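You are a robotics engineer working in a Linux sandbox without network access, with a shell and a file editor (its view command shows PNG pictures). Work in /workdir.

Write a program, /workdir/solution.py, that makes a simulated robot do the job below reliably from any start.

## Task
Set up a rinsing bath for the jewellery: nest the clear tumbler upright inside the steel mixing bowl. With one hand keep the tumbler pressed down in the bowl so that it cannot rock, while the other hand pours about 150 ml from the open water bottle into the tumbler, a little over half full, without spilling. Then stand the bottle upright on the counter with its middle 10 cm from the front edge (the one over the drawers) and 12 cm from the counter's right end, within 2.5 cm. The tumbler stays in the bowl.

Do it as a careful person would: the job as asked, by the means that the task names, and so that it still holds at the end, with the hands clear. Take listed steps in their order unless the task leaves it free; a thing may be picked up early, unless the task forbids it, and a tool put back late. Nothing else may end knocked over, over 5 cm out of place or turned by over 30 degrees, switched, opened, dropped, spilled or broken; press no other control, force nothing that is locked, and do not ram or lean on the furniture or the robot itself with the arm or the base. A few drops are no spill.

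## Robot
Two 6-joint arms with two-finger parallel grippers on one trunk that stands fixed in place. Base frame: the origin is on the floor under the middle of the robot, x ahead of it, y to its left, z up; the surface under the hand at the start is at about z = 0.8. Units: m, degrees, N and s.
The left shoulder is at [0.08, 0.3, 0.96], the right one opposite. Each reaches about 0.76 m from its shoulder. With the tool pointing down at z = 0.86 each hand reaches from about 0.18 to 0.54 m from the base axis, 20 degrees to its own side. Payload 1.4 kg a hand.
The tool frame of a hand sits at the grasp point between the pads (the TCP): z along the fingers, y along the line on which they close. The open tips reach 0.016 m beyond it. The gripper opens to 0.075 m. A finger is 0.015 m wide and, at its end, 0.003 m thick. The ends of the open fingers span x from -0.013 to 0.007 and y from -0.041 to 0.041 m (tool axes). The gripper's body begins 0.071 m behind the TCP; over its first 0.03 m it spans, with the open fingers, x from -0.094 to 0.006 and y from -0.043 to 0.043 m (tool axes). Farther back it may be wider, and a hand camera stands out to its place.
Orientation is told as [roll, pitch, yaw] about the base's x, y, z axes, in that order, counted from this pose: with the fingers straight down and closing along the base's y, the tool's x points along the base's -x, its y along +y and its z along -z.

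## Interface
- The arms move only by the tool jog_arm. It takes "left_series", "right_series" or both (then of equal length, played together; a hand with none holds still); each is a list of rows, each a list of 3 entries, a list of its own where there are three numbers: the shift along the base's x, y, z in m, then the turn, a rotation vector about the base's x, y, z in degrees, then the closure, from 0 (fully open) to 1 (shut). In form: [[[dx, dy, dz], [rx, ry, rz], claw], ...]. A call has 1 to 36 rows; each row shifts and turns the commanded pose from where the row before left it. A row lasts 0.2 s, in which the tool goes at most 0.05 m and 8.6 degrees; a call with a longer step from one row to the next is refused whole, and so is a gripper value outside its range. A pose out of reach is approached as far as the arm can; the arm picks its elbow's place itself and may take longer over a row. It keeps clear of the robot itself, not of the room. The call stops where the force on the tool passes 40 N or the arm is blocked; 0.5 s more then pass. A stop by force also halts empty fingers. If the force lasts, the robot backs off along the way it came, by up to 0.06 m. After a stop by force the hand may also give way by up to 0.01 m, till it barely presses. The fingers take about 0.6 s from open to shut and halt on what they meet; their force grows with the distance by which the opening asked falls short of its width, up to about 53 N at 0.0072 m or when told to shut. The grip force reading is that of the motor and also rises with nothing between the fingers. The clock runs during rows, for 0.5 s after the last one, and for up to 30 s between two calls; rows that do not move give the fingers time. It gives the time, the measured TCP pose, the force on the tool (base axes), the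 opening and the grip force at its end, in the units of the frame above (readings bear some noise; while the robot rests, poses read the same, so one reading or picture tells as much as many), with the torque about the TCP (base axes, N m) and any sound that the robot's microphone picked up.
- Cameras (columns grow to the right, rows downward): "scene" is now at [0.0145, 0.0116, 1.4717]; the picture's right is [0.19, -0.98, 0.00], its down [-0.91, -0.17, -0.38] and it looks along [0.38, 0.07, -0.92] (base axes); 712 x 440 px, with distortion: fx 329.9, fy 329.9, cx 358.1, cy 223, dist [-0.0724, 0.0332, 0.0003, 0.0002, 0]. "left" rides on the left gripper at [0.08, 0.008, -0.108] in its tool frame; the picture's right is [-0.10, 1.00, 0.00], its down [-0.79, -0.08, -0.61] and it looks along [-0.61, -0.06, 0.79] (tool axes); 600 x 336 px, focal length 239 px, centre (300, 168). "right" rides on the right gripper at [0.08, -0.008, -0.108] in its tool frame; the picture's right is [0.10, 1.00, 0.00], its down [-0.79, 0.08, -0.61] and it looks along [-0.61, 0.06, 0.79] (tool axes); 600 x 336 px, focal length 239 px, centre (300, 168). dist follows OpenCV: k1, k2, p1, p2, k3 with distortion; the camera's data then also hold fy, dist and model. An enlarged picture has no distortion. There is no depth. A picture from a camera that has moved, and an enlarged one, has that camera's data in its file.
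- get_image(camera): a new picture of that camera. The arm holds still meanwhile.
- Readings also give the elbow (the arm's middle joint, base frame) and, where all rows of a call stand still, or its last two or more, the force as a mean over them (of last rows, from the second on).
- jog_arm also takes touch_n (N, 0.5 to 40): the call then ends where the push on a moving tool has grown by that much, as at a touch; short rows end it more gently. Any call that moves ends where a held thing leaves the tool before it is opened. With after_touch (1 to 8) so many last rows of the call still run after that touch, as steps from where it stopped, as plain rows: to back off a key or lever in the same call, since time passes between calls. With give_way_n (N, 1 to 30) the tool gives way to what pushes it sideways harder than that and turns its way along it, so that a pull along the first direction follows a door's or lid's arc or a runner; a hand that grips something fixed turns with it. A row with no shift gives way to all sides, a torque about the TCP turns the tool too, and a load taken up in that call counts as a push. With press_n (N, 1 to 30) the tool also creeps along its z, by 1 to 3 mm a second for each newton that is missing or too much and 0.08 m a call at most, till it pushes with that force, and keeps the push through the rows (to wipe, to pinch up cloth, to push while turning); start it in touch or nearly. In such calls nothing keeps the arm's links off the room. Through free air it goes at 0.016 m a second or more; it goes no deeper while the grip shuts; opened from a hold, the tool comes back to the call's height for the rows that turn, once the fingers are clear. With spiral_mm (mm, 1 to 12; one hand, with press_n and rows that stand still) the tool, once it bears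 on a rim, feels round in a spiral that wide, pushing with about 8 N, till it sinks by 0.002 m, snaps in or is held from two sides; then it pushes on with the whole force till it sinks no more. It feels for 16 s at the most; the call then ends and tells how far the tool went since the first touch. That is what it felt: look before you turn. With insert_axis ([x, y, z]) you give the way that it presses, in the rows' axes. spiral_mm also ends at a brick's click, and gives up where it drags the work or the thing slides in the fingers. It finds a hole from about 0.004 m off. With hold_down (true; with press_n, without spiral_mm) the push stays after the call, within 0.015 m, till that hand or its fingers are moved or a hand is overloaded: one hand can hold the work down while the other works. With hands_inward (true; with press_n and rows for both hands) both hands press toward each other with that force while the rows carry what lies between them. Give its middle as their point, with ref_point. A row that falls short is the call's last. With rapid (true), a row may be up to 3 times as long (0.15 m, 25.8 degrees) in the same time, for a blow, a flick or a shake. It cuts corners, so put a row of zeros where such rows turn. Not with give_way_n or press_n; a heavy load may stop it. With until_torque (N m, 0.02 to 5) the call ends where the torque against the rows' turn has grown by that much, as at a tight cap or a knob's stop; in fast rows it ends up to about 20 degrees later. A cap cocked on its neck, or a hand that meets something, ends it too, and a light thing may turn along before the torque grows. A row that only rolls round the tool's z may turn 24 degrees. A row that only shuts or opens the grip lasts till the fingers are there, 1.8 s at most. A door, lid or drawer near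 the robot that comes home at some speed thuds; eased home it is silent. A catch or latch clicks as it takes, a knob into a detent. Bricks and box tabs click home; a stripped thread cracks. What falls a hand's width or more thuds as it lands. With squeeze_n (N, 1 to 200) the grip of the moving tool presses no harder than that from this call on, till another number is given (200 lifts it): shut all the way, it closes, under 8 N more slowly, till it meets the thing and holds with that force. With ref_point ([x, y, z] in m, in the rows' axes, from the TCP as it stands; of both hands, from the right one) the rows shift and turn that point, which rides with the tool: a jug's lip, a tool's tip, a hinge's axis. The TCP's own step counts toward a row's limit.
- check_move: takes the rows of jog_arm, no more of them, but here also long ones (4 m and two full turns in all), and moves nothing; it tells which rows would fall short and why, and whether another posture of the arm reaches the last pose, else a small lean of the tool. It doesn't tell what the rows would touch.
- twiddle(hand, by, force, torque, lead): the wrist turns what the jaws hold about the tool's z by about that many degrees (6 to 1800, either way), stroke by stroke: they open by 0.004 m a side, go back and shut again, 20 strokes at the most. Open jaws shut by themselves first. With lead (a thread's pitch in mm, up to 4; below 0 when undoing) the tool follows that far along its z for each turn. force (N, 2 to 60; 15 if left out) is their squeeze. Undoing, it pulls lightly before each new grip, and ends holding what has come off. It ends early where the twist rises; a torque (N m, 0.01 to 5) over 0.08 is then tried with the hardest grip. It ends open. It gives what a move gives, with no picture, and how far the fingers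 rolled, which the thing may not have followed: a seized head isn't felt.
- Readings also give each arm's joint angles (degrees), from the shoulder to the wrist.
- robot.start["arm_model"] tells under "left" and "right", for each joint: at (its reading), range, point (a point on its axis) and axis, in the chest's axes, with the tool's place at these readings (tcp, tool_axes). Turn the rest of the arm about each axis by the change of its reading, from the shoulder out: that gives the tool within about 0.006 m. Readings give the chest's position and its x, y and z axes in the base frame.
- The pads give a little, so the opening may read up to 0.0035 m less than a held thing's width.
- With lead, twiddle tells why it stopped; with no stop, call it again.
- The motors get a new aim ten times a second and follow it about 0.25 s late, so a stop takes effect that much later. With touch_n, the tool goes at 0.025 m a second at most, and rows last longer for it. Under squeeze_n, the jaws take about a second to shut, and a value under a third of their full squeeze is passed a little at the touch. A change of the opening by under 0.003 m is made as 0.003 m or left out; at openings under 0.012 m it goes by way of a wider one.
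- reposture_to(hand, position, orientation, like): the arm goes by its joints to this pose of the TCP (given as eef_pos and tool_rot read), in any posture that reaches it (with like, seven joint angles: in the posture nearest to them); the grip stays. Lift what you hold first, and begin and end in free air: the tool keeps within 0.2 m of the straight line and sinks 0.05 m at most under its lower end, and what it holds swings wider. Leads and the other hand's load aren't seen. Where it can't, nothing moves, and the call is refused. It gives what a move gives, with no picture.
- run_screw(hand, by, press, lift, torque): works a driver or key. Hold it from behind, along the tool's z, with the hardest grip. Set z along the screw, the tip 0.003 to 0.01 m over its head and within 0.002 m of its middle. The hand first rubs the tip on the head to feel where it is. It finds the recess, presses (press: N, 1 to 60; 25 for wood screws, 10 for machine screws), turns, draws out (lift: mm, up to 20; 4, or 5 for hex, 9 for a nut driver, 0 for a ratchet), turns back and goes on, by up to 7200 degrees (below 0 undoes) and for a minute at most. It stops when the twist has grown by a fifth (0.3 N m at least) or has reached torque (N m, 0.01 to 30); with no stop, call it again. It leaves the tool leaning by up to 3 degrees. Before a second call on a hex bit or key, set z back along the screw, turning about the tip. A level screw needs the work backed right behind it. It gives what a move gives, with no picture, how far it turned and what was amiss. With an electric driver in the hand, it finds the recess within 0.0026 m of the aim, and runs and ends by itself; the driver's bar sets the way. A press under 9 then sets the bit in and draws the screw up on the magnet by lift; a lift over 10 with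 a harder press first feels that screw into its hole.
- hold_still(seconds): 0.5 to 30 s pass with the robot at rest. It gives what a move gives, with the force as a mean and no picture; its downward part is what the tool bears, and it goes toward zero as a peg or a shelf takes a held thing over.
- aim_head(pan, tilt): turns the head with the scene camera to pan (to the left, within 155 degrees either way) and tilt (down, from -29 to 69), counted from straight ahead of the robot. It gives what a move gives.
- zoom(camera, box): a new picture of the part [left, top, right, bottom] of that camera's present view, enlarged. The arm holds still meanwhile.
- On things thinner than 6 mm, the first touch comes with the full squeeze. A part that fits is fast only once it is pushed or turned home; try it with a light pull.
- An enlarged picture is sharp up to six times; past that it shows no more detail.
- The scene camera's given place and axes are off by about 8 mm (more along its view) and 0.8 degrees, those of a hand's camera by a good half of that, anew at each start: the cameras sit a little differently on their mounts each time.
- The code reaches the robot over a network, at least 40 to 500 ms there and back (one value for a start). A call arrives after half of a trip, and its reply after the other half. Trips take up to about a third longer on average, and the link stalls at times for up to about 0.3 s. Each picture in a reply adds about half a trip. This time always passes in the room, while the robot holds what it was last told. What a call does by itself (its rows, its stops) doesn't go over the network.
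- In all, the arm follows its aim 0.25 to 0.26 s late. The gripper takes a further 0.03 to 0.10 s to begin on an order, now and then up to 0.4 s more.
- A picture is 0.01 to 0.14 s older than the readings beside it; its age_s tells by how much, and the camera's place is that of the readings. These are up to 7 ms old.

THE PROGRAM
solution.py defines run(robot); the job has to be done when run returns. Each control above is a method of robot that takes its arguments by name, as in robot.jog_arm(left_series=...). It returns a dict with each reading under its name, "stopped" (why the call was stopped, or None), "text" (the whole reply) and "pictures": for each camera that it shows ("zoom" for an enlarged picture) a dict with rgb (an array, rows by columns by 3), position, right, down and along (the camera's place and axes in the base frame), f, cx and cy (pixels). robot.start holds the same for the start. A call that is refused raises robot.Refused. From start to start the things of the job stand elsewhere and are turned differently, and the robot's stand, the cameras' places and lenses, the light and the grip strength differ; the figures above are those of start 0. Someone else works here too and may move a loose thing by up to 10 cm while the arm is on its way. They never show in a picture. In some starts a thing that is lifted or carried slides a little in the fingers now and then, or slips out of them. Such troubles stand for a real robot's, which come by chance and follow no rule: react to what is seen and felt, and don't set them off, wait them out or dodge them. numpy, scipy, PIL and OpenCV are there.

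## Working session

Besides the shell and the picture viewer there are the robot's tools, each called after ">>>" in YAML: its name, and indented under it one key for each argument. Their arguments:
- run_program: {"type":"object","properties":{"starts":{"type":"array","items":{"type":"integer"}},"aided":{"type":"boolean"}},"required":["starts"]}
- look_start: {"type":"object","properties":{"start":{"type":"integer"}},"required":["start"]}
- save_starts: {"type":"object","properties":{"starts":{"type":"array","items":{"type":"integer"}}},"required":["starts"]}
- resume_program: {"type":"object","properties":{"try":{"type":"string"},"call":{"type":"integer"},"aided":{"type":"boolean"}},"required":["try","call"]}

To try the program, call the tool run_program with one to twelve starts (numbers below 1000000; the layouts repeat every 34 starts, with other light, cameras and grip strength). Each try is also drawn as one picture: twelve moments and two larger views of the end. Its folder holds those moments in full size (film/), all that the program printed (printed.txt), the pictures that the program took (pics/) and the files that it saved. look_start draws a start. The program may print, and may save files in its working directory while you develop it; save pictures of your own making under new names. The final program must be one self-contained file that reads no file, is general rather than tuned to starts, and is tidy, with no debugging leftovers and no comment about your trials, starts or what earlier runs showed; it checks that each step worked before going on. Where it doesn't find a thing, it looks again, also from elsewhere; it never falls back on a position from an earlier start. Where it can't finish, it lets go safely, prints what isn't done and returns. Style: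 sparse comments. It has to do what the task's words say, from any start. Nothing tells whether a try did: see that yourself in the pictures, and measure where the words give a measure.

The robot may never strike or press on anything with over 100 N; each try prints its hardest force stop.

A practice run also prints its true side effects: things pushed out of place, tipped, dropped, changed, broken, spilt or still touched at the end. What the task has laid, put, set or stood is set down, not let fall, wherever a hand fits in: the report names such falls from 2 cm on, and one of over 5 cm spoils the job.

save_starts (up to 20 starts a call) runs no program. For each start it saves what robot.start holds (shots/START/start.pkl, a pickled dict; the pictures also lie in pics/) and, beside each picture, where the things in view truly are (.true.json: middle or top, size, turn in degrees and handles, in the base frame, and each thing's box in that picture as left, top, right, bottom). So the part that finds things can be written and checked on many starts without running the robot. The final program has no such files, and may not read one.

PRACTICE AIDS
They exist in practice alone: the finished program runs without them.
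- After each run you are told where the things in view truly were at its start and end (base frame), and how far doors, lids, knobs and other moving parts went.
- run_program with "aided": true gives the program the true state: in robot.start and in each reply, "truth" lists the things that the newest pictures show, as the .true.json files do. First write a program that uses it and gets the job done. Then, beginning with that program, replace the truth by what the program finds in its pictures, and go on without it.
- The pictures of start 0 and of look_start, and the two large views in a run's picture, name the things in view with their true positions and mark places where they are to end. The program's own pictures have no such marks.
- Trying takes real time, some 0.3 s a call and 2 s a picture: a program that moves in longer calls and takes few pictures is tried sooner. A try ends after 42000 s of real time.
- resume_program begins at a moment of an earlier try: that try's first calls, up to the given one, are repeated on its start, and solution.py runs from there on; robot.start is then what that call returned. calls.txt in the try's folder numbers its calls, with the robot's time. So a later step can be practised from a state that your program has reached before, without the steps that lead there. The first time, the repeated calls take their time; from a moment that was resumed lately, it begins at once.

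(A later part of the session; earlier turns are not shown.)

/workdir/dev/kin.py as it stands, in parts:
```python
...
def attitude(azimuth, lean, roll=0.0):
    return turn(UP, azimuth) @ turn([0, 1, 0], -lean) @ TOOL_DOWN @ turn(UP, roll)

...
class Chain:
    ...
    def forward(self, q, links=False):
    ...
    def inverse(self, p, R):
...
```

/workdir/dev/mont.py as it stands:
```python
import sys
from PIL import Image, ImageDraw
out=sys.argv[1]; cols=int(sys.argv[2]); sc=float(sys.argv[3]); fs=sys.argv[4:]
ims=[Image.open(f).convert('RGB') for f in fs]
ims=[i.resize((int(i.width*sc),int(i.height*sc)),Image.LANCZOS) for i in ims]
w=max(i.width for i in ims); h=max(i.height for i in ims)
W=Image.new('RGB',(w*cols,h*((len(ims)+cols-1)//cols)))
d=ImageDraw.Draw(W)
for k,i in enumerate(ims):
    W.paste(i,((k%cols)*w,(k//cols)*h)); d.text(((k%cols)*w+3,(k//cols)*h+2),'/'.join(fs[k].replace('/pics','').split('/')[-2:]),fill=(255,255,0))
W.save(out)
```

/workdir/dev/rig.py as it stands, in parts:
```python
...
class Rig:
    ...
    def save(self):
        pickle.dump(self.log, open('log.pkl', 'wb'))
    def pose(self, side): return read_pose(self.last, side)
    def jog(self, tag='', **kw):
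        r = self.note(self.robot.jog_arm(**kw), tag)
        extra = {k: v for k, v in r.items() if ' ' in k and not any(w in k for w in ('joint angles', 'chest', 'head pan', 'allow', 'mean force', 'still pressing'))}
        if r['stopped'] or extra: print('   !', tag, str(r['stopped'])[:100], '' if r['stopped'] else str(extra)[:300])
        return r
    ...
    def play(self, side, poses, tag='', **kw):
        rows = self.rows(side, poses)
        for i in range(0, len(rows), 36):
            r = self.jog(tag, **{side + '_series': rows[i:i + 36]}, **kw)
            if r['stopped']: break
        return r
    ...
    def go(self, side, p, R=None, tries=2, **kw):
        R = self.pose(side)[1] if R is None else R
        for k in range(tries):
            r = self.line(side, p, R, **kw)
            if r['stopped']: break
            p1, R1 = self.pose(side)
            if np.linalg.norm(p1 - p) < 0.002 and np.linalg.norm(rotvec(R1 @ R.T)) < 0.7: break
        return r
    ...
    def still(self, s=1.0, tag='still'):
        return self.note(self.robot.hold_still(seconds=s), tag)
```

>>> resume_program:
  try: "005_start5"
  call: 36
  aided: true

```text
start 5: the program ran to its end; ended at 102 s after 55 calls; force stops 0; side effects: bottle tipped; bottle is still touched; tumbler is still touched; picture: runs/006_start5/film.png
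truly, at the start (base frame, m): tumbler middle [0.53, 0.209, 0.846], turned 118.0 degrees; wash bowl top [0.446, 0.013, 0.804], turned -50.0 degrees; water bottle middle [0.485, -0.154, 0.906], turned -93.0 degrees; counter packing end top [0.49, 0.02, 0.8], turned -90.0 degrees; lid middle [0.56, -0.2, 0.806], turned -90.0 degrees; ring box lid middle [0.669, -0.312, 0.84], turned to -0.0 degrees (shut 0.0, open 100.0); ring box middle [0.67, -0.312, 0.818], turned -90.0 degrees; counter scale tare button middle [0.649, 0.19, 0.819], slid to -0.0 (shut 0.0, open 0.002); wash bowl middle [0.446, 0.013, 0.835], turned -50.0 degrees; receipt pad middle [0.665, 0.43, 0.802], turned -90.0 degrees; long gift box lid middle [0.672, -0.145, 0.879], turned to -0.0 degrees (shut 0.0, open 100.0); top right drawer middle [0.541, 0.481, 0.667], slid to 0.0 (shut 0.0, open 0.36); long gift box middle [0.672, -0.145, 0.837], turned -90.0 degrees; clear key middle [0.647, 0.107, 0.815], slid to -0.0 (shut 0.0, open 0.002); 0 key middle [0.647, 0.076, 0.815], slid to -0.0 (shut 0.0, open 0.002); 1 key middle [0.677, 0.107, 0.815], slid to -0.0 (shut 0.0, open 0.002)
truly, at the end (base frame, m): tumbler middle [0.463, 0.006, 0.853], turned 97.0 degrees; water bottle middle [0.45, -0.118, 0.878], turned -74.0 degrees; wash bowl middle [0.462, 0.011, 0.835], turned -57.0 degrees; lid middle [0.56, -0.2, 0.806], turned -90.0 degrees; 0 key middle [0.647, 0.076, 0.815], slid to -0.0 (shut 0.0, open 0.002); clear key middle [0.647, 0.107, 0.815], slid to -0.0 (shut 0.0, open 0.002); 3 key middle [0.677, 0.045, 0.815], slid to -0.0 (shut 0.0, open 0.002); long gift box lid middle [0.672, -0.145, 0.879], turned to -0.0 degrees (shut 0.0, open 100.0); minus key middle [0.677, 0.014,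 0.815], slid to -0.0 (shut 0.0, open 0.002); 2 key middle [0.677, 0.076, 0.815], slid to -0.0 (shut 0.0, open 0.002); long gift box middle [0.672, -0.145, 0.837], turned -90.0 degrees; 1 key middle [0.677, 0.107, 0.815], slid to -0.0 (shut 0.0, open 0.002); 6 key middle [0.707, 0.045, 0.815], slid to -0.0 (shut 0.0, open 0.002); times key middle [0.707, 0.014, 0.815], slid to -0.0 (shut 0.0, open 0.002); counter scale tare button middle [0.649, 0.19, 0.819], slid to -0.0 (shut 0.0, open 0.002); 5 key middle [0.707, 0.076, 0.815], slid to -0.0 (shut 0.0, open 0.002)
truly, parts that move: ring box lid turns from 0 (shut) to 100 (open) degrees: -0 at the start, -0 to -0 on the way, -0 at the end; counter scale tare button slides from 0 (shut) to 2 (open) mm: -0 at the start, -0 to -0 on the way, -0 at the end; long gift box lid turns from 0 (shut) to 100 (open) degrees: -0 at the start, -0 to -0 on the way, -0 at the end; top right drawer slides from 0 (shut) to 360 (open) mm: 0 at the start, 0 to 0 on the way, 0 at the end; clear key slides from 0 (shut) to 2 (open) mm: -0 at the start, -0 to -0 on the way, -0 at the end; 0 key slides from 0 (shut) to 2 (open) mm: -0 at the start, -0 to -0 on the way, -0 at the end; 1 key slides from 0 (shut) to 2 (open) mm: -0 at the start, -0 to -0 on the way, -0 at the end; 4 key slides from 0 (shut) to 2 (open) mm: -0 at the start, -0 to -0 on the way, -0 at the end
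 mm [-0.5 -0.4  4.7] deg [ 0.8 -0.8 -0.2] F [-3.1, -2.9, -0.6] q [42.9, 21.8, 0.0, 131.0, -33.7, 132.9, -42.5]
{'name': 'water bottle', 'centre': [0.457, -0.101, 0.901], 'size': [0.064, 0.064, 0.213], 'yaw': -96.0, 'tilt': 58, 'foot_top_z': [0.813, 0.989]}
[-3.78, -3.69, -0.59] [0.23, 0.11, 0.24] [0.4602, -0.1118, 0.9011] []
24 t64 right err mm [2.  2.3 7.2] deg [ 1.7 -1.6  0.4] F [-5.5, -4.0, -0.2] q [43.1, 22.3, 0.0, 130.8, -35.4, 134.0, -46.4]
{'name': 'water bottle', 'centre': [0.46, -0.1, 0.906], 'size': [0.064, 0.064, 0.213], 'yaw': -98.0, 'tilt': 61, 'foot_top_z': [0.822, 0.99]}
[-5.28, -4.37, 0.69] [0.46, 0.2, 0.4] [0.463, -0.1122, 0.9063] []
28 t68 right err mm [ 3.2  4.2 11.3] deg [ 1.7 -2.4  0.1] F [-3.7, -0.5, 0.1] q [43.6, 23.0, 0.0, 130.0, -36.3, 136.5, -50.3]
{'name': 'water bottle', 'centre': [0.461, -0.099, 0.912], 'size': [0.064, 0.064, 0.213], 'yaw': -102.0, 'tilt': 65, 'foot_top_z': [0.834, 0.991]}
[-4.62, -2.84, 1.76] [0.53, 0.27, 0.43] [0.4645, -0.1131, 0.9131] []
32 t71 right err mm [ 4.1  5.6 13. ] deg [ 2.8 -2.7 -0.2] F [-5.4, -1.9, 5.0] q [43.9, 23.7, 0.0, 129.5, -37.0, 137.9, -52.3]
{'name': 'water bottle', 'centre': [0.463, -0.099, 0.915], 'size': [0.064, 0.064, 0.213], 'yaw': -105.0, 'tilt': 67, 'foot_top_z': [0.839, 0.991]}
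[-6.29, -3.91, 5.35] [0.85, 0.42, 0.74] [0.4655, -0.1135, 0.9158] []
36 t74 right err mm [ 6.2  6.4 15. ] deg [ 3.4 -3.5 -0.3] F [-6.7, -4.4, 5.9] q [44.1, 24.7, 0.0, 129.0, -38.8, 139.5, -55.1]
{'name': 'water bottle', 'centre': [0.465, -0.099, 0.918], 'size': [0.064, 0.064, 0.213], 'yaw': -109.0, 'tilt': 70, 'foot_top_z': [0.846, 0.991]}
[-6.45, -2.73, 7.57] [1.13, 0.58, 0.71] [0.4677, -0.1138, 0.9189] []
40 t77 right err mm [ 6.3  8.2 16.8] deg [ 4.1 -3.7 -0.3] F [-9.1, -3.3, 12.1] q [44.5, 25.3, 0.0, 128.6, -39.7, 140.8, -57.8]
{'name': 'water bottle', 'centre': [0.466, -0.098, 0.922], 'size': [0.064, 0.064, 0.213], 'yaw': -113.0, 'tilt': 72, 'foot_top_z': [0.853, 0.991]}
[-9.1, -4.23, 13.01] [1.58, 0.97, 1.03] [0.468, -0.113, 0.9219] []
44 t80 right err mm [ 5.   9.  14.5] deg [ 3.5 -3.8 -1. ] F [-9.1, -0.8, 15.4] q [45.2, 26.2, 0.0, 127.6, -39.6, 143.5, -60.7]
{'name': 'water bottle', 'centre': [0.465, -0.097, 0.927], 'size': [0.064, 0.064, 0.213], 'yaw': -121.0, 'tilt': 76, 'foot_top_z': [0.864, 0.99]}
[-8.59, -1.85, 15.18] [1.82, 1.07, 0.92] [0.4666, -0.1129, 0.9259] []
51 back right err mm [ -6.5 -31.1 -39.6] deg [-16.7   6.6   6.7] F [3.7, 1.1, 2.2] q [39.5, 19.6, 0.0, 133.1, -25.9, 122.8, -44.4]
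```

```bash
cd /workdir; cut -c1-170 runs/006_start5/printed.txt | head -24; ls runs/006_start5/pics | grep png | tr '\n' ' '; python3 dev/mont.py view/a.png 4 0.65 $(ls runs/006_start5/pics/*.png | tail -n 26 | head -20)
```

```text
3 lift right err mm [ 2.2  1.2 -0.1] deg [ 0.3 -0.7  0.1] F [0.4, 1.3, -5.5] q [19.0, 3.8, 0.0, 135.8, -30.5, 90.1, 0.2]
4 lift right err mm [-0.1  0.3 -0.4] deg [0.  0.2 0.1] F [-0.7, -0.5, -5.6] q [19.0, 3.2, 0.0, 135.6, -29.0, 90.1, 0.2]
5 t25 right err mm [ 0.8 -2.5 14. ] deg [ 0.2 -1.   4.4] F [-3.8, -2.9, -8.1] q [33.1, 3.7, 0.0, 135.2, -26.4, 106.7, -19.5]
6 t25 right err mm [-1.7 -2.7 -0.5] deg [-1.6 -0.1  0.6] F [-5.4, -5.6, -4.8] q [35.2, 6.5, 0.0, 134.8, -26.5, 112.6, -17.9]
7 t45 right err mm [2.6 1.1 3.8] deg [ 1.3 -0.4  2.7] F [-2.3, -2.9, -3.4] q [41.0, 15.2, 0.0, 131.1, -29.3, 122.5, -31.3]
8 t45 right err mm [2.1 1.6 4.3] deg [-0.3 -1.3  0.3] F [-3.3, -4.4, -3.7] q [42.2, 16.5, 0.0, 129.8, -28.7, 126.5, -31.1]
{'name': 'water bottle', 'centre': [0.457, -0.087, 0.922], 'size': [0.064, 0.064, 0.213], 'yaw': -93.0, 'tilt': 44, 'foot_top_z': [0.819, 1.025]}
[-2.55, -3.32, -4.19] [0.08, 0.02, 0.06] [0.4615, -0.0937, 0.9195] []
12 t52 right err mm [3.  4.2 5.4] deg [ 1.2 -0.4  0.8] F [-0.5, -0.1, -1.8] q [42.2, 19.3, 0.0, 130.0, -30.7, 127.9, -35.7]
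{'name': 'water bottle', 'centre': [0.459, -0.091, 0.909], 'size': [0.064, 0.064, 0.213], 'yaw': -93.0, 'tilt': 49, 'foot_top_z': [0.811, 1.006]}
[0.08, 0.11, -2.35] [0.08, 0.07, 0.05] [0.463, -0.0999, 0.907] []
16 t56 right err mm [ 1.2 -0.7  0.8] deg [ 0.2 -0.5  0.4] F [-0.1, 0.2, -1.5] q [42.3, 21.1, 0.0, 131.1, -33.2, 130.3, -39.8]
{'name': 'water bottle', 'centre': [0.458, -0.099, 0.9], 'size': [0.064, 0.064, 0.213], 'yaw': -94.0, 'tilt': 54, 'foot_top_z': [0.808, 0.992]}
[0.35, 0.01, -2.62] [0.06, 0.06, 0.03] [0.4615, -0.1089, 0.8996] []
20 t60 right err mm [-0.5 -0.4  4.7] deg [ 0.8 -0.8 -0.2] F [-3.1, -2.9, -0.6] q [42.9, 21.8, 0.0, 131.0, -33.7, 132.9, -42.5]
{'name': 'water bottle', 'centre': [0.457, -0.101, 0.901], 'size': [0.064, 0.064, 0.213], 'yaw': -96.0, 'tilt': 58, 'foot_top_z': [0.813, 0.989]}
[-3.78, -3.69, -0.59] [0.23, 0.11, 0.24] [0.4602, -0.1118, 0.9011] []
24 t64 right err mm [2.  2.3 7.2] deg [ 1.7 -1.6  0.4] F [-5.5, -4.0, -0.2] q [43.1, 22.3, 0.0, 130.8, -35.4, 134.0, -46.4]
{'name': 'water bottle', 'centre': [0.46, -0.1, 0.906], 'size': [0.064, 0.064, 0.213], 'yaw': -98.0, 'tilt': 61, 'foot_top_z': [0.822, 0.99]}
[-5.28, -4.37, 0.69] [0.46, 0.2, 0.4] [0.463, -0.1122, 0.9063] []
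28 t68 right err mm [ 3.2  4.2 11.3] deg [ 1.7 -2.4  0.1] F [-3.7, -0.5, 0.1] q [43.6, 23.0, 0.0, 130.0, -36.3, 136.5, -50.3]
{'name': 'water bottle', 'centre': [0.461, -0.099, 0.912], 'size': [0.064, 0.064, 0.213], 'yaw': -102.0, 'tilt': 65, 'foot_top_z': [0.834, 0.991]}
[-4.62, -2.84, 1.76] [0.53, 0.27, 0.43] [0.4645, -0.1131, 0.9131] []
32 t71 right err mm [ 4.1  5.6 13. ] deg [ 2.8 -2.7 -0.2] F [-5.4, -1.9, 5.0] q [43.9, 23.7, 0.0, 129.5, -37.0, 137.9, -52.3]
046_scene.png 047_scene.png 055_left.png 056_zoom.png 060_left.png 061_zoom.png 064_left.png 065_zoom.png 069_left.png 070_zoom.png 074_left.png 075_zoom.png 078_left.png 079_zoom.png 083_left.png 084_zoom.png 088_left.png 089_zoom.png 092_left.png 093_zoom.png 097_left.png 098_zoom.png 100_left.png 101_zoom.png 103_zoom.png 105_left.png 106_zoom.png 107_zoom.png 
```

View /workdir/view/a.png

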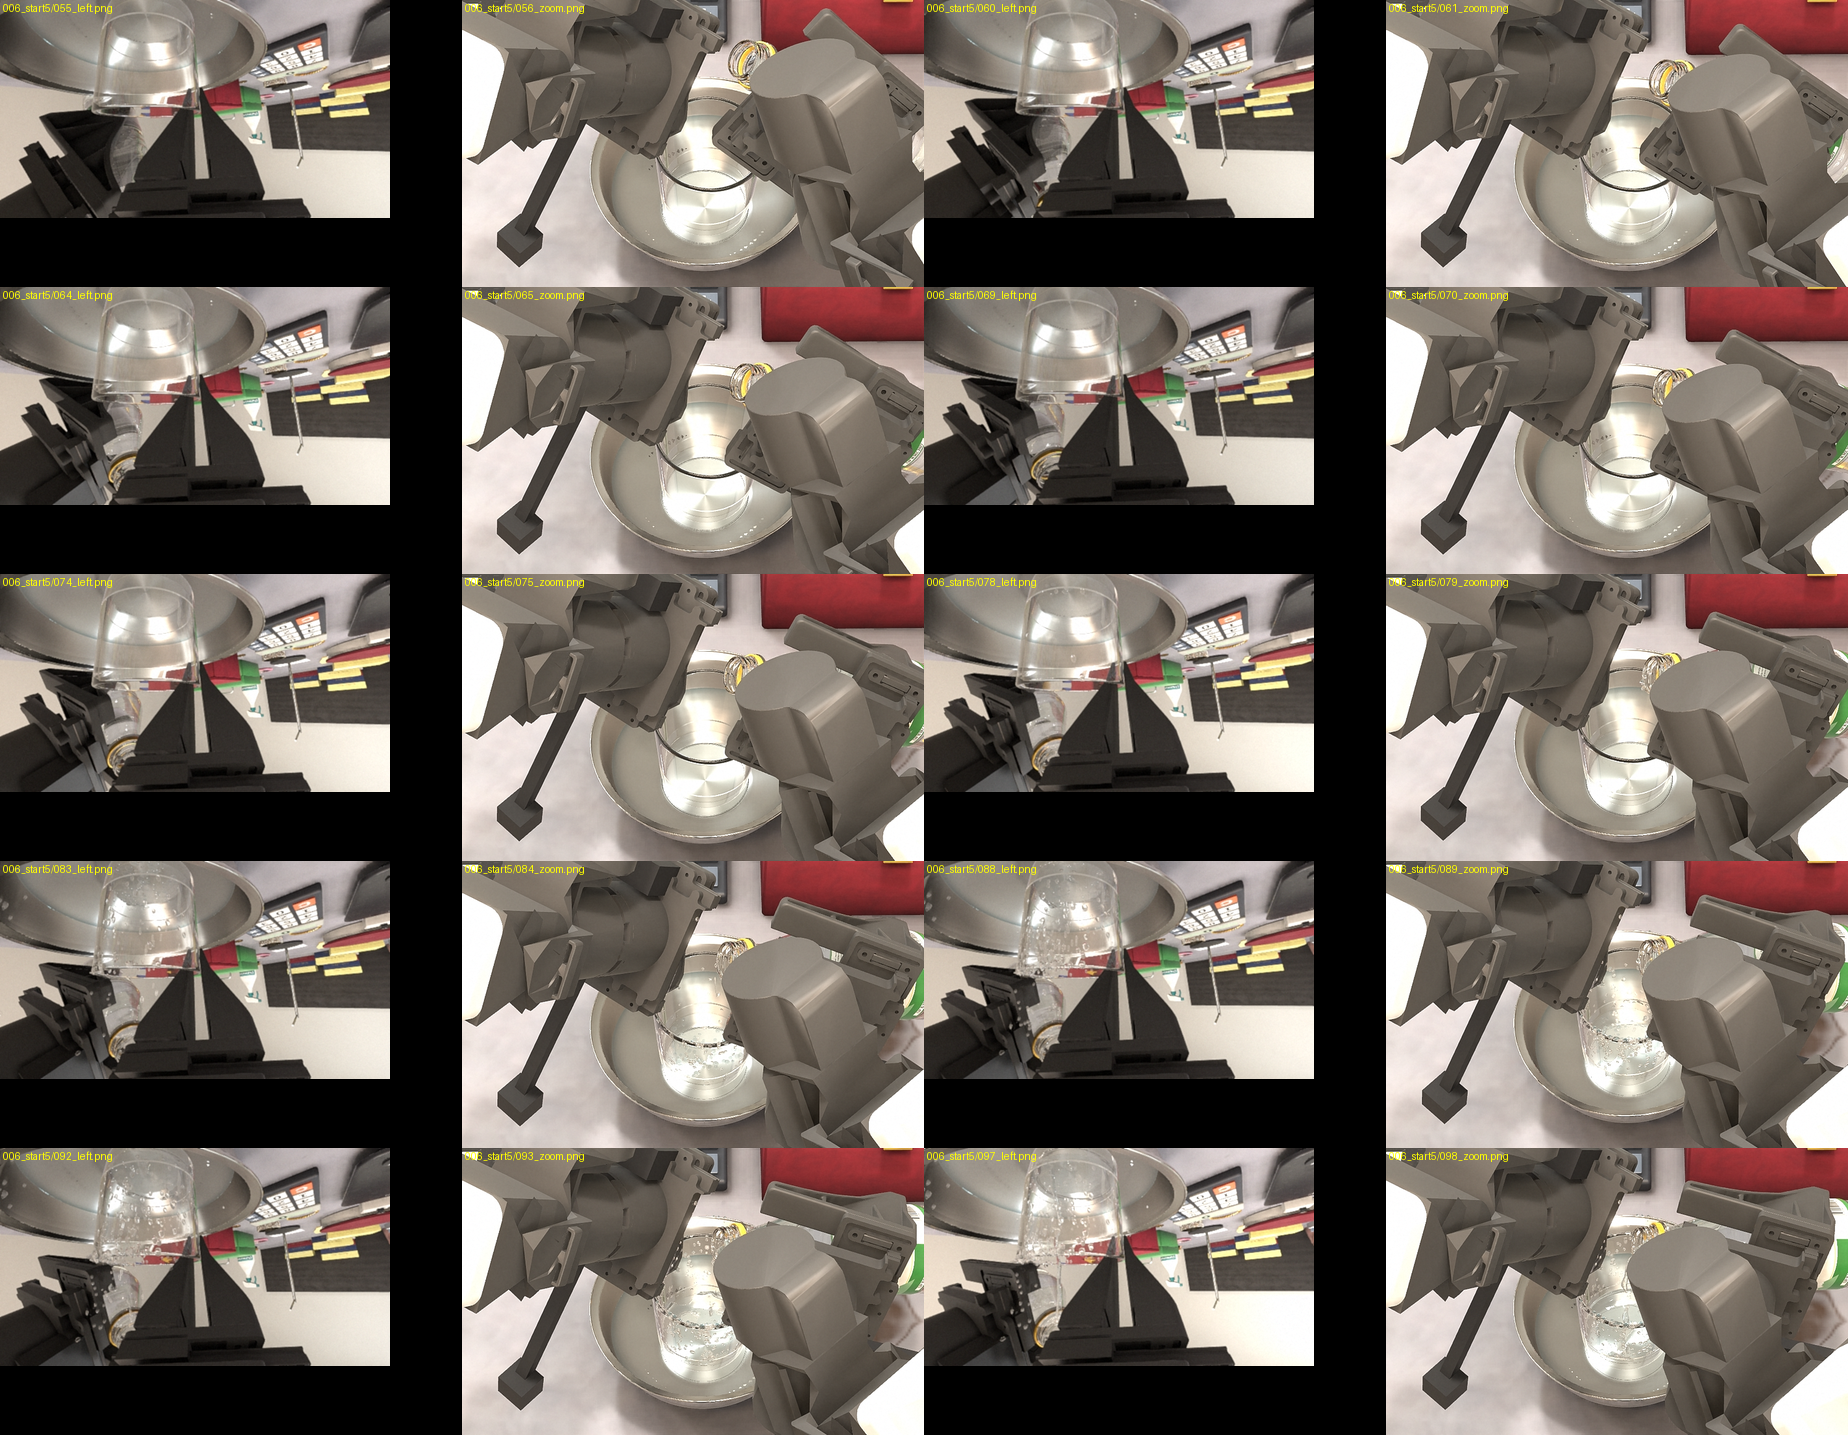

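```bash
cd /workdir; P=runs/006_start5/pics; python3 dev/mont.py view/a.png 2 1.25 $P/097_left.png $P/105_left.png $P/101_zoom.png $P/106_zoom.png $P/103_zoom.png $P/107_zoom.png
```

```text
(no output)
```

View /workdir/view/a.png

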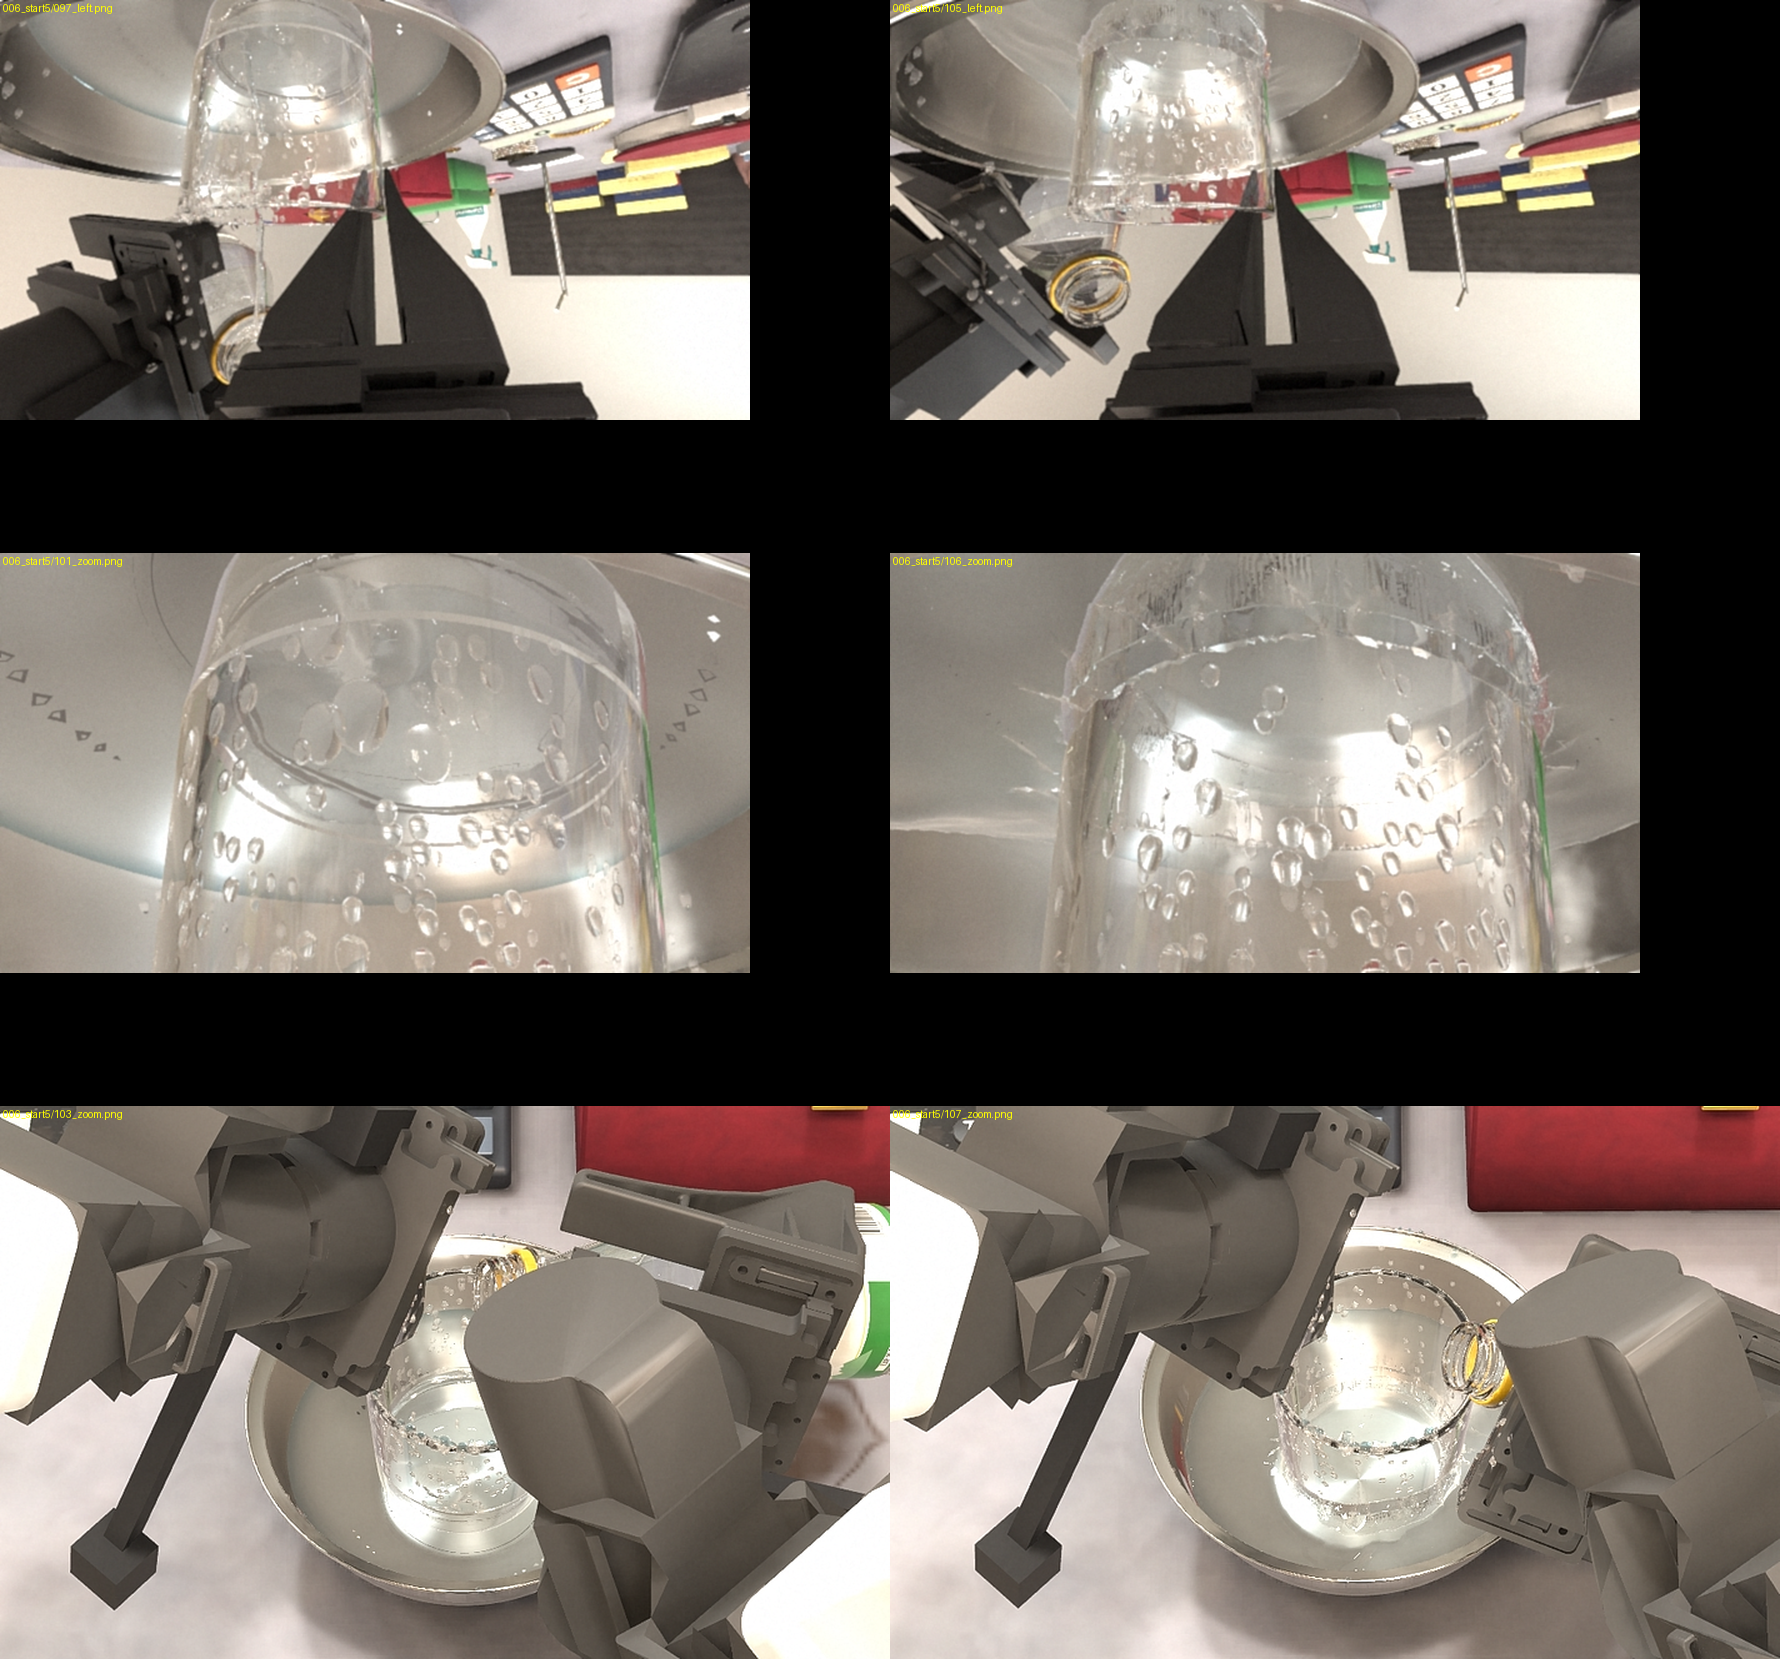

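```bash
cd /workdir; cat > dev/e5.py <<'E'
def run(robot):
    g = Rig(robot); g.claw={'left':1.0,'right':1.0}
    try:
        g.still(0.5)
        g.go('right',[0.46,-0.18,0.97],attitude(17,72),tag='lift')
        ch=g.chain['right']
        def stroke(dq,n,tag,hold=1.5):
            p,R=g.pose('right'); q=ch.inverse(p,R)
            g.play('right',[ch.forward(q+np.array(dq)*u) for u in np.linspace(0,1,n+1)],tag)
            r=g.still(hold,tag); print(tag,r['right_mean force'],r['right_ft_torque'],r['right_eef_pos'],r['right_joint angles'])
            return np.array(r['right_mean force'])
        def zs(dz,n,tag,hold=1.5):
            g.jog(tag,right_series=[[[0,0,dz/n],[0,0,0],1.0]]*n)
            r=g.still(hold,tag); print(tag,r['right_mean force'],r['right_ft_torque'],r['right_eef_pos'],r['right_joint angles'])
            return np.array(r['right_mean force'])
        for amp,n in [(0.04,8),(0.04,20),(0.06,20)]:
            for k in range(3):
                a=zs(amp,n,'up'); b=zs(-amp,n,'dn'); print('  z avg',amp,n,np.round((a+b)/2,2))
        for dq,n in [([0,-3,-3,-4,0,0],10),([0,-3,-3,-4,0,0],25),([3,-4,-4,-5,5,5],25)]:
            for k in range(3):
                a=stroke(dq,n,'up'); b=stroke(-np.array(dq),n,'dn'); print('  q avg',dq,n,np.round((a+b)/2,2))
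    finally:
        g.save()
E
cat dev/kin.py dev/rig.py dev/e5.py > solution.py
```

```text
(no output)
```

>>> resume_program:
  try: "005_start5"
  call: 36

```text
start 5: the program ran to its end; ended at 287 s after 75 calls; force stops 0; side effects: bottle is still touched; tumbler is still touched; picture: runs/007_start5/film.png
truly, at the start (base frame, m): tumbler middle [0.53, 0.209, 0.846], turned 118.0 degrees; wash bowl top [0.446, 0.013, 0.804], turned -50.0 degrees; water bottle middle [0.485, -0.154, 0.906], turned -93.0 degrees; counter packing end top [0.49, 0.02, 0.8], turned -90.0 degrees; lid middle [0.56, -0.2, 0.806], turned -90.0 degrees; ring box lid middle [0.669, -0.312, 0.84], turned to -0.0 degrees (shut 0.0, open 100.0); ring box middle [0.67, -0.312, 0.818], turned -90.0 degrees; counter scale tare button middle [0.649, 0.19, 0.819], slid to -0.0 (shut 0.0, open 0.002); wash bowl middle [0.446, 0.013, 0.835], turned -50.0 degrees; receipt pad middle [0.665, 0.43, 0.802], turned -90.0 degrees; long gift box lid middle [0.672, -0.145, 0.879], turned to -0.0 degrees (shut 0.0, open 100.0); top right drawer middle [0.541, 0.481, 0.667], slid to 0.0 (shut 0.0, open 0.36); long gift box middle [0.672, -0.145, 0.837], turned -90.0 degrees; clear key middle [0.647, 0.107, 0.815], slid to -0.0 (shut 0.0, open 0.002); 0 key middle [0.647, 0.076, 0.815], slid to -0.0 (shut 0.0, open 0.002); 1 key middle [0.677, 0.107, 0.815], slid to -0.0 (shut 0.0, open 0.002)
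truly, at the end (base frame, m): tumbler middle [0.452, 0.008, 0.852], turned 97.0 degrees; water bottle middle [0.428, -0.192, 0.991], turned -95.0 degrees; counter packing end top [0.49, 0.02, 0.8], turned -90.0 degrees; wash bowl middle [0.449, 0.011, 0.835], turned -52.0 degrees; equals key middle [0.647, 0.045, 0.815], slid to -0.0 (shut 0.0, open 0.002); plus key middle [0.647, 0.014, 0.815], slid to -0.0 (shut 0.0, open 0.002); 0 key middle [0.647, 0.076, 0.815], slid to -0.0 (shut 0.0, open 0.002); lid middle [0.56, -0.2, 0.806], turned -90.0 degrees; 3 key middle [0.677, 0.045, 0.815], slid to -0.0 (shut 0.0, open 0.002); minus key middle [0.677, 0.014, 0.815], slid to -0.0 (shut 0.0, open 0.002); 2 key middle [0.677, 0.076, 0.815], slid to -0.0 (shut 0.0, open 0.002); 1 key middle [0.677, 0.107, 0.815], slid to -0.0 (shut 0.0, open 0.002); 6 key middle [0.707, 0.045, 0.815], slid to -0.0 (shut 0.0, open 0.002); times key middle [0.707, 0.014, 0.815], slid to -0.0 (shut 0.0, open 0.002); 5 key middle [0.707, 0.076, 0.815], slid to -0.0 (shut 0.0, open 0.002); long gift box lid middle [0.672, -0.145, 0.879], turned to -0.0 degrees (shut 0.0, open 100.0)
truly, parts that move: ring box lid turns from 0 (shut) to 100 (open) degrees: -0 at the start, -0 to -0 on the way, -0 at the end; counter scale tare button slides from 0 (shut) to 2 (open) mm: -0 at the start, -0 to -0 on the way, -0 at the end; long gift box lid turns from 0 (shut) to 100 (open) degrees: -0 at the start, -0 to -0 on the way, -0 at the end; top right drawer slides from 0 (shut) to 360 (open) mm: 0 at the start, 0 to 0 on the way, 0 at the end; clear key slides from 0 (shut) to 2 (open) mm: -0 at the start, -0 to -0 on the way, -0 at the end; 0 key slides from 0 (shut) to 2 (open) mm: -0 at the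 start, -0 to -0 on the way, -0 at the end; 1 key slides from 0 (shut) to 2 (open) mm: -0 at the start, -0 to -0 on the way, -0 at the end; 4 key slides from 0 (shut) to 2 (open) mm: -0 at the start, -0 to -0 on the way, -0 at the end
.2] [0.03, 0.0, -0.03] [0.4782, -0.1773, 1.0179] [16.2, -7.8, 0.0, 139.7, -32.0, 89.6, -0.2]
dn [1.5, 1.12, -5.22] [0.03, -0.11, -0.06] [0.4574, -0.1825, 0.9748] [16.2, -7.8, 0.0, 143.3, -28.1, 89.3, -0.1]
  q avg [0, -3, -3, -4, 0, 0] 10 [ 1.48  0.78 -6.21]
up [1.86, -0.01, -7.05] [0.09, -0.14, -0.02] [0.4755, -0.1774, 1.0179] [16.3, -8.4, 0.0, 140.1, -31.6, 89.6, -0.2]
dn [1.54, 0.57, -5.24] [0.0, -0.13, 0.03] [0.4554, -0.183, 0.9757] [16.2, -8.5, 0.0, 143.5, -27.4, 89.3, -0.1]
  q avg [0, -3, -3, -4, 0, 0] 10 [ 1.7   0.28 -6.14]
up [0.8, -0.13, -7.14] [-0.05, 0.04, 0.01] [0.4719, -0.1789, 1.0159] [16.3, -9.2, 0.0, 140.8, -31.1, 89.6, -0.1]
dn [1.98, 0.34, -4.05] [0.01, -0.03, 0.0] [0.4525, -0.1841, 0.9754] [16.3, -9.3, 0.0, 144.1, -27.1, 89.7, -0.1]
  q avg [0, -3, -3, -4, 0, 0] 10 [ 1.39  0.11 -5.6 ]
up [-0.19, 0.09, -7.82] [-0.03, 0.03, -0.01] [0.4702, -0.1785, 1.0185] [16.3, -9.8, 0.0, 140.9, -31.0, 89.4, -0.1]
dn [2.31, 1.09, -4.67] [0.02, -0.11, -0.08] [0.4506, -0.1848, 0.9773] [16.2, -10.0, 0.0, 144.4, -26.9, 89.3, -0.2]
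  q avg [0, -3, -3, -4, 0, 0] 25 [ 1.06  0.59 -6.24]
up [0.55, 0.17, -7.76] [0.02, -0.1, -0.04] [0.4679, -0.1799, 1.0213] [16.1, -10.8, 0.0, 141.3, -30.8, 89.2, -0.3]
dn [0.83, 0.71, -3.43] [0.02, -0.08, 0.07] [0.4478, -0.1846, 0.9786] [16.3, -10.8, 0.0, 144.8, -26.7, 89.2, -0.2]
  q avg [0, -3, -3, -4, 0, 0] 25 [ 0.69  0.44 -5.6 ]
up [1.02, 0.15, -6.97] [0.03, 0.02, -0.03] [0.4651, -0.1803, 1.0209] [16.3, -11.4, 0.0, 141.7, -30.3, 89.5, -0.2]
dn [1.78, 0.55, -4.61] [0.01, -0.11, -0.05] [0.4458, -0.1864, 0.9792] [16.2, -11.6, 0.0, 145.2, -26.2, 89.3, -0.2]
  q avg [0, -3, -3, -4, 0, 0] 25 [ 1.4   0.35 -5.79]
up [-0.05, -0.63, -7.53] [-0.07, -0.01, 0.04] [0.464, -0.1693, 1.0373] [19.6, -12.4, 0.0, 140.9, -31.0, 95.3, 3.8]
dn [1.83, 1.44, -3.55] [0.0, -0.06, 0.01] [0.4429, -0.187, 0.9815] [16.0, -12.6, 0.0, 145.4, -25.4, 89.0, 0.0]
  q avg [3, -4, -4, -5, 5, 5] 25 [ 0.89  0.4  -5.54]
up [0.8, -0.33, -7.52] [-0.02, 0.01, 0.03] [0.4601, -0.1713, 1.0374] [19.3, -13.5, 0.0, 141.8, -30.8, 94.6, 3.7]
dn [1.67, 0.8, -5.04] [-0.01, -0.02, 0.0] [0.4369, -0.1877, 0.9796] [16.1, -13.9, 0.0, 146.4, -24.7, 88.8, 0.5]
  q avg [3, -4, -4, -5, 5, 5] 25 [ 1.23  0.24 -6.28]
up [0.15, -0.79, -6.98] [-0.07, -0.01, 0.05] [0.4558, -0.1736, 1.0383] [19.2, -14.8, 0.0, 142.5, -30.1, 94.6, 3.9]
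dn [1.41, 0.85, -4.48] [0.05, -0.09, -0.07] [0.4343, -0.1894, 0.983] [15.8, -15.1, 0.0, 146.9, -24.5, 88.4, 0.5]
  q avg [3, -4, -4, -5, 5, 5] 25 [ 0.78  0.03 -5.73]
```

```bash
cd /workdir; cut -c1-150 runs/007_start5/printed.txt | head -32
```

```text
2 lift right err mm [5.7 3.3 6.7] deg [ 0.6 -1.2  0.2] F [2.6, 1.3, -7.5] q [16.7, -5.8, 0.0, 141.9, -29.3, 89.5, 0.1]
3 lift right err mm [ 0.5 -0.3  0.9] deg [ 0.2 -0.2 -0. ] F [1.4, -0.4, -5.6] q [16.4, -6.5, 0.0, 142.9, -28.6, 89.4, -0.1]
up [2.14, 0.42, -6.36] [0.03, 0.03, -0.07] [0.4602, -0.1824, 1.0053] [16.2, -10.9, 0.0, 136.8, -17.1, 89.5, -0.2]
dn [-1.0, -0.47, -3.34] [-0.02, 0.05, -0.02] [0.4594, -0.1822, 0.9764] [16.3, -7.7, 0.0, 142.6, -27.2, 89.7, -0.2]
  z avg 0.04 8 [ 0.57 -0.02 -4.85]
up [1.83, 0.03, -6.8] [-0.03, -0.07, 0.01] [0.4591, -0.1815, 1.0036] [16.4, -10.9, 0.0, 137.2, -17.6, 89.7, -0.1]
dn [-0.66, -0.15, -4.06] [0.01, -0.03, -0.05] [0.4596, -0.1819, 0.9758] [16.3, -7.4, 0.0, 142.6, -27.6, 89.6, -0.2]
  z avg 0.04 8 [ 0.58 -0.06 -5.43]
up [-0.13, 0.37, -8.46] [0.02, -0.13, -0.01] [0.4595, -0.1816, 1.0034] [16.2, -10.8, 0.0, 137.4, -18.0, 89.2, -0.1]
dn [-0.76, -0.16, -3.76] [0.01, 0.0, 0.01] [0.4589, -0.1806, 0.9759] [16.4, -7.6, 0.0, 142.6, -27.3, 89.5, -0.2]
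  z avg 0.04 8 [-0.44  0.1  -6.11]
up [0.63, 0.19, -7.35] [-0.01, -0.11, 0.04] [0.4591, -0.1815, 1.0039] [16.4, -11.0, 0.0, 137.0, -17.2, 89.5, -0.2]
dn [-1.49, -0.54, -3.88] [0.01, -0.11, 0.03] [0.4587, -0.1812, 0.9757] [16.4, -7.6, 0.0, 142.9, -27.8, 89.5, -0.1]
  z avg 0.04 20 [-0.43 -0.18 -5.62]
up [0.98, 0.3, -7.01] [0.02, -0.08, 0.06] [0.4589, -0.1818, 1.0031] [16.4, -11.0, 0.0, 137.3, -17.5, 89.6, -0.1]
dn [-0.82, -0.23, -2.99] [0.01, -0.13, 0.04] [0.4592, -0.1811, 0.9758] [16.5, -7.5, 0.0, 142.8, -27.7, 89.6, -0.2]
  z avg 0.04 20 [ 0.08  0.03 -5.  ]
up [0.41, 0.04, -7.34] [-0.03, -0.04, 0.03] [0.4592, -0.1813, 1.0031] [16.3, -10.8, 0.0, 137.2, -17.6, 89.5, -0.1]
dn [-0.11, -0.12, -2.82] [-0.02, 0.07, -0.04] [0.4589, -0.1822, 0.9743] [16.4, -7.5, 0.0, 142.8, -27.4, 89.7, -0.2]
  z avg 0.04 20 [ 0.15 -0.04 -5.08]
up [1.32, -0.03, -6.57] [0.0, 0.04, 0.04] [0.4613, -0.181, 1.0227] [16.4, -12.0, 0.0, 133.4, -12.6, 89.6, -0.2]
dn [-1.14, -0.34, -3.51] [0.0, -0.04, -0.07] [0.4586, -0.1825, 0.9757] [16.3, -7.7, 0.0, 142.8, -27.5, 89.5, -0.3]
  z avg 0.06 20 [ 0.09 -0.18 -5.04]
up [0.65, -0.1, -7.34] [-0.05, 0.0, 0.02] [0.4602, -0.1813, 1.0234] [16.5, -12.3, 0.0, 133.3, -12.0, 89.8, -0.2]
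dn [-0.64, -0.11, -4.0] [0.03, -0.1, 0.05] [0.4586, -0.1812, 0.9751] [16.5, -7.5, 0.0, 142.8, -27.7, 89.7, -0.2]
  z avg 0.06 20 [ 0.01 -0.11 -5.67]
up [1.21, 0.51, -7.19] [0.03, -0.05, 0.03] [0.461, -0.1811, 1.0232] [16.3, -12.2, 0.0, 133.4, -12.4, 89.5, -0.1]
dn [0.3, 0.11, -4.34] [0.05, -0.08, 0.03] [0.4593, -0.1819, 0.9757] [16.3, -7.6, 0.0, 142.8, -27.6, 89.6, -0.2]
  z avg 0.06 20 [ 0.76  0.31 -5.76]
up [1.45, 0.43, -7.2] [0.03, 0.0, -0.03] [0.4782, -0.1773, 1.0179] [16.2, -7.8, 0.0, 139.7, -32.0, 89.6, -0.2]
dn [1.5, 1.12, -5.22] [0.03, -0.11, -0.06] [0.4574, -0.1825, 0.9748] [16.2, -7.8, 0.0, 143.3, -28.1, 89.3, -0.1]
  q avg [0, -3, -3, -4, 0, 0] 10 [ 1.48  0.78 -6.21]
```

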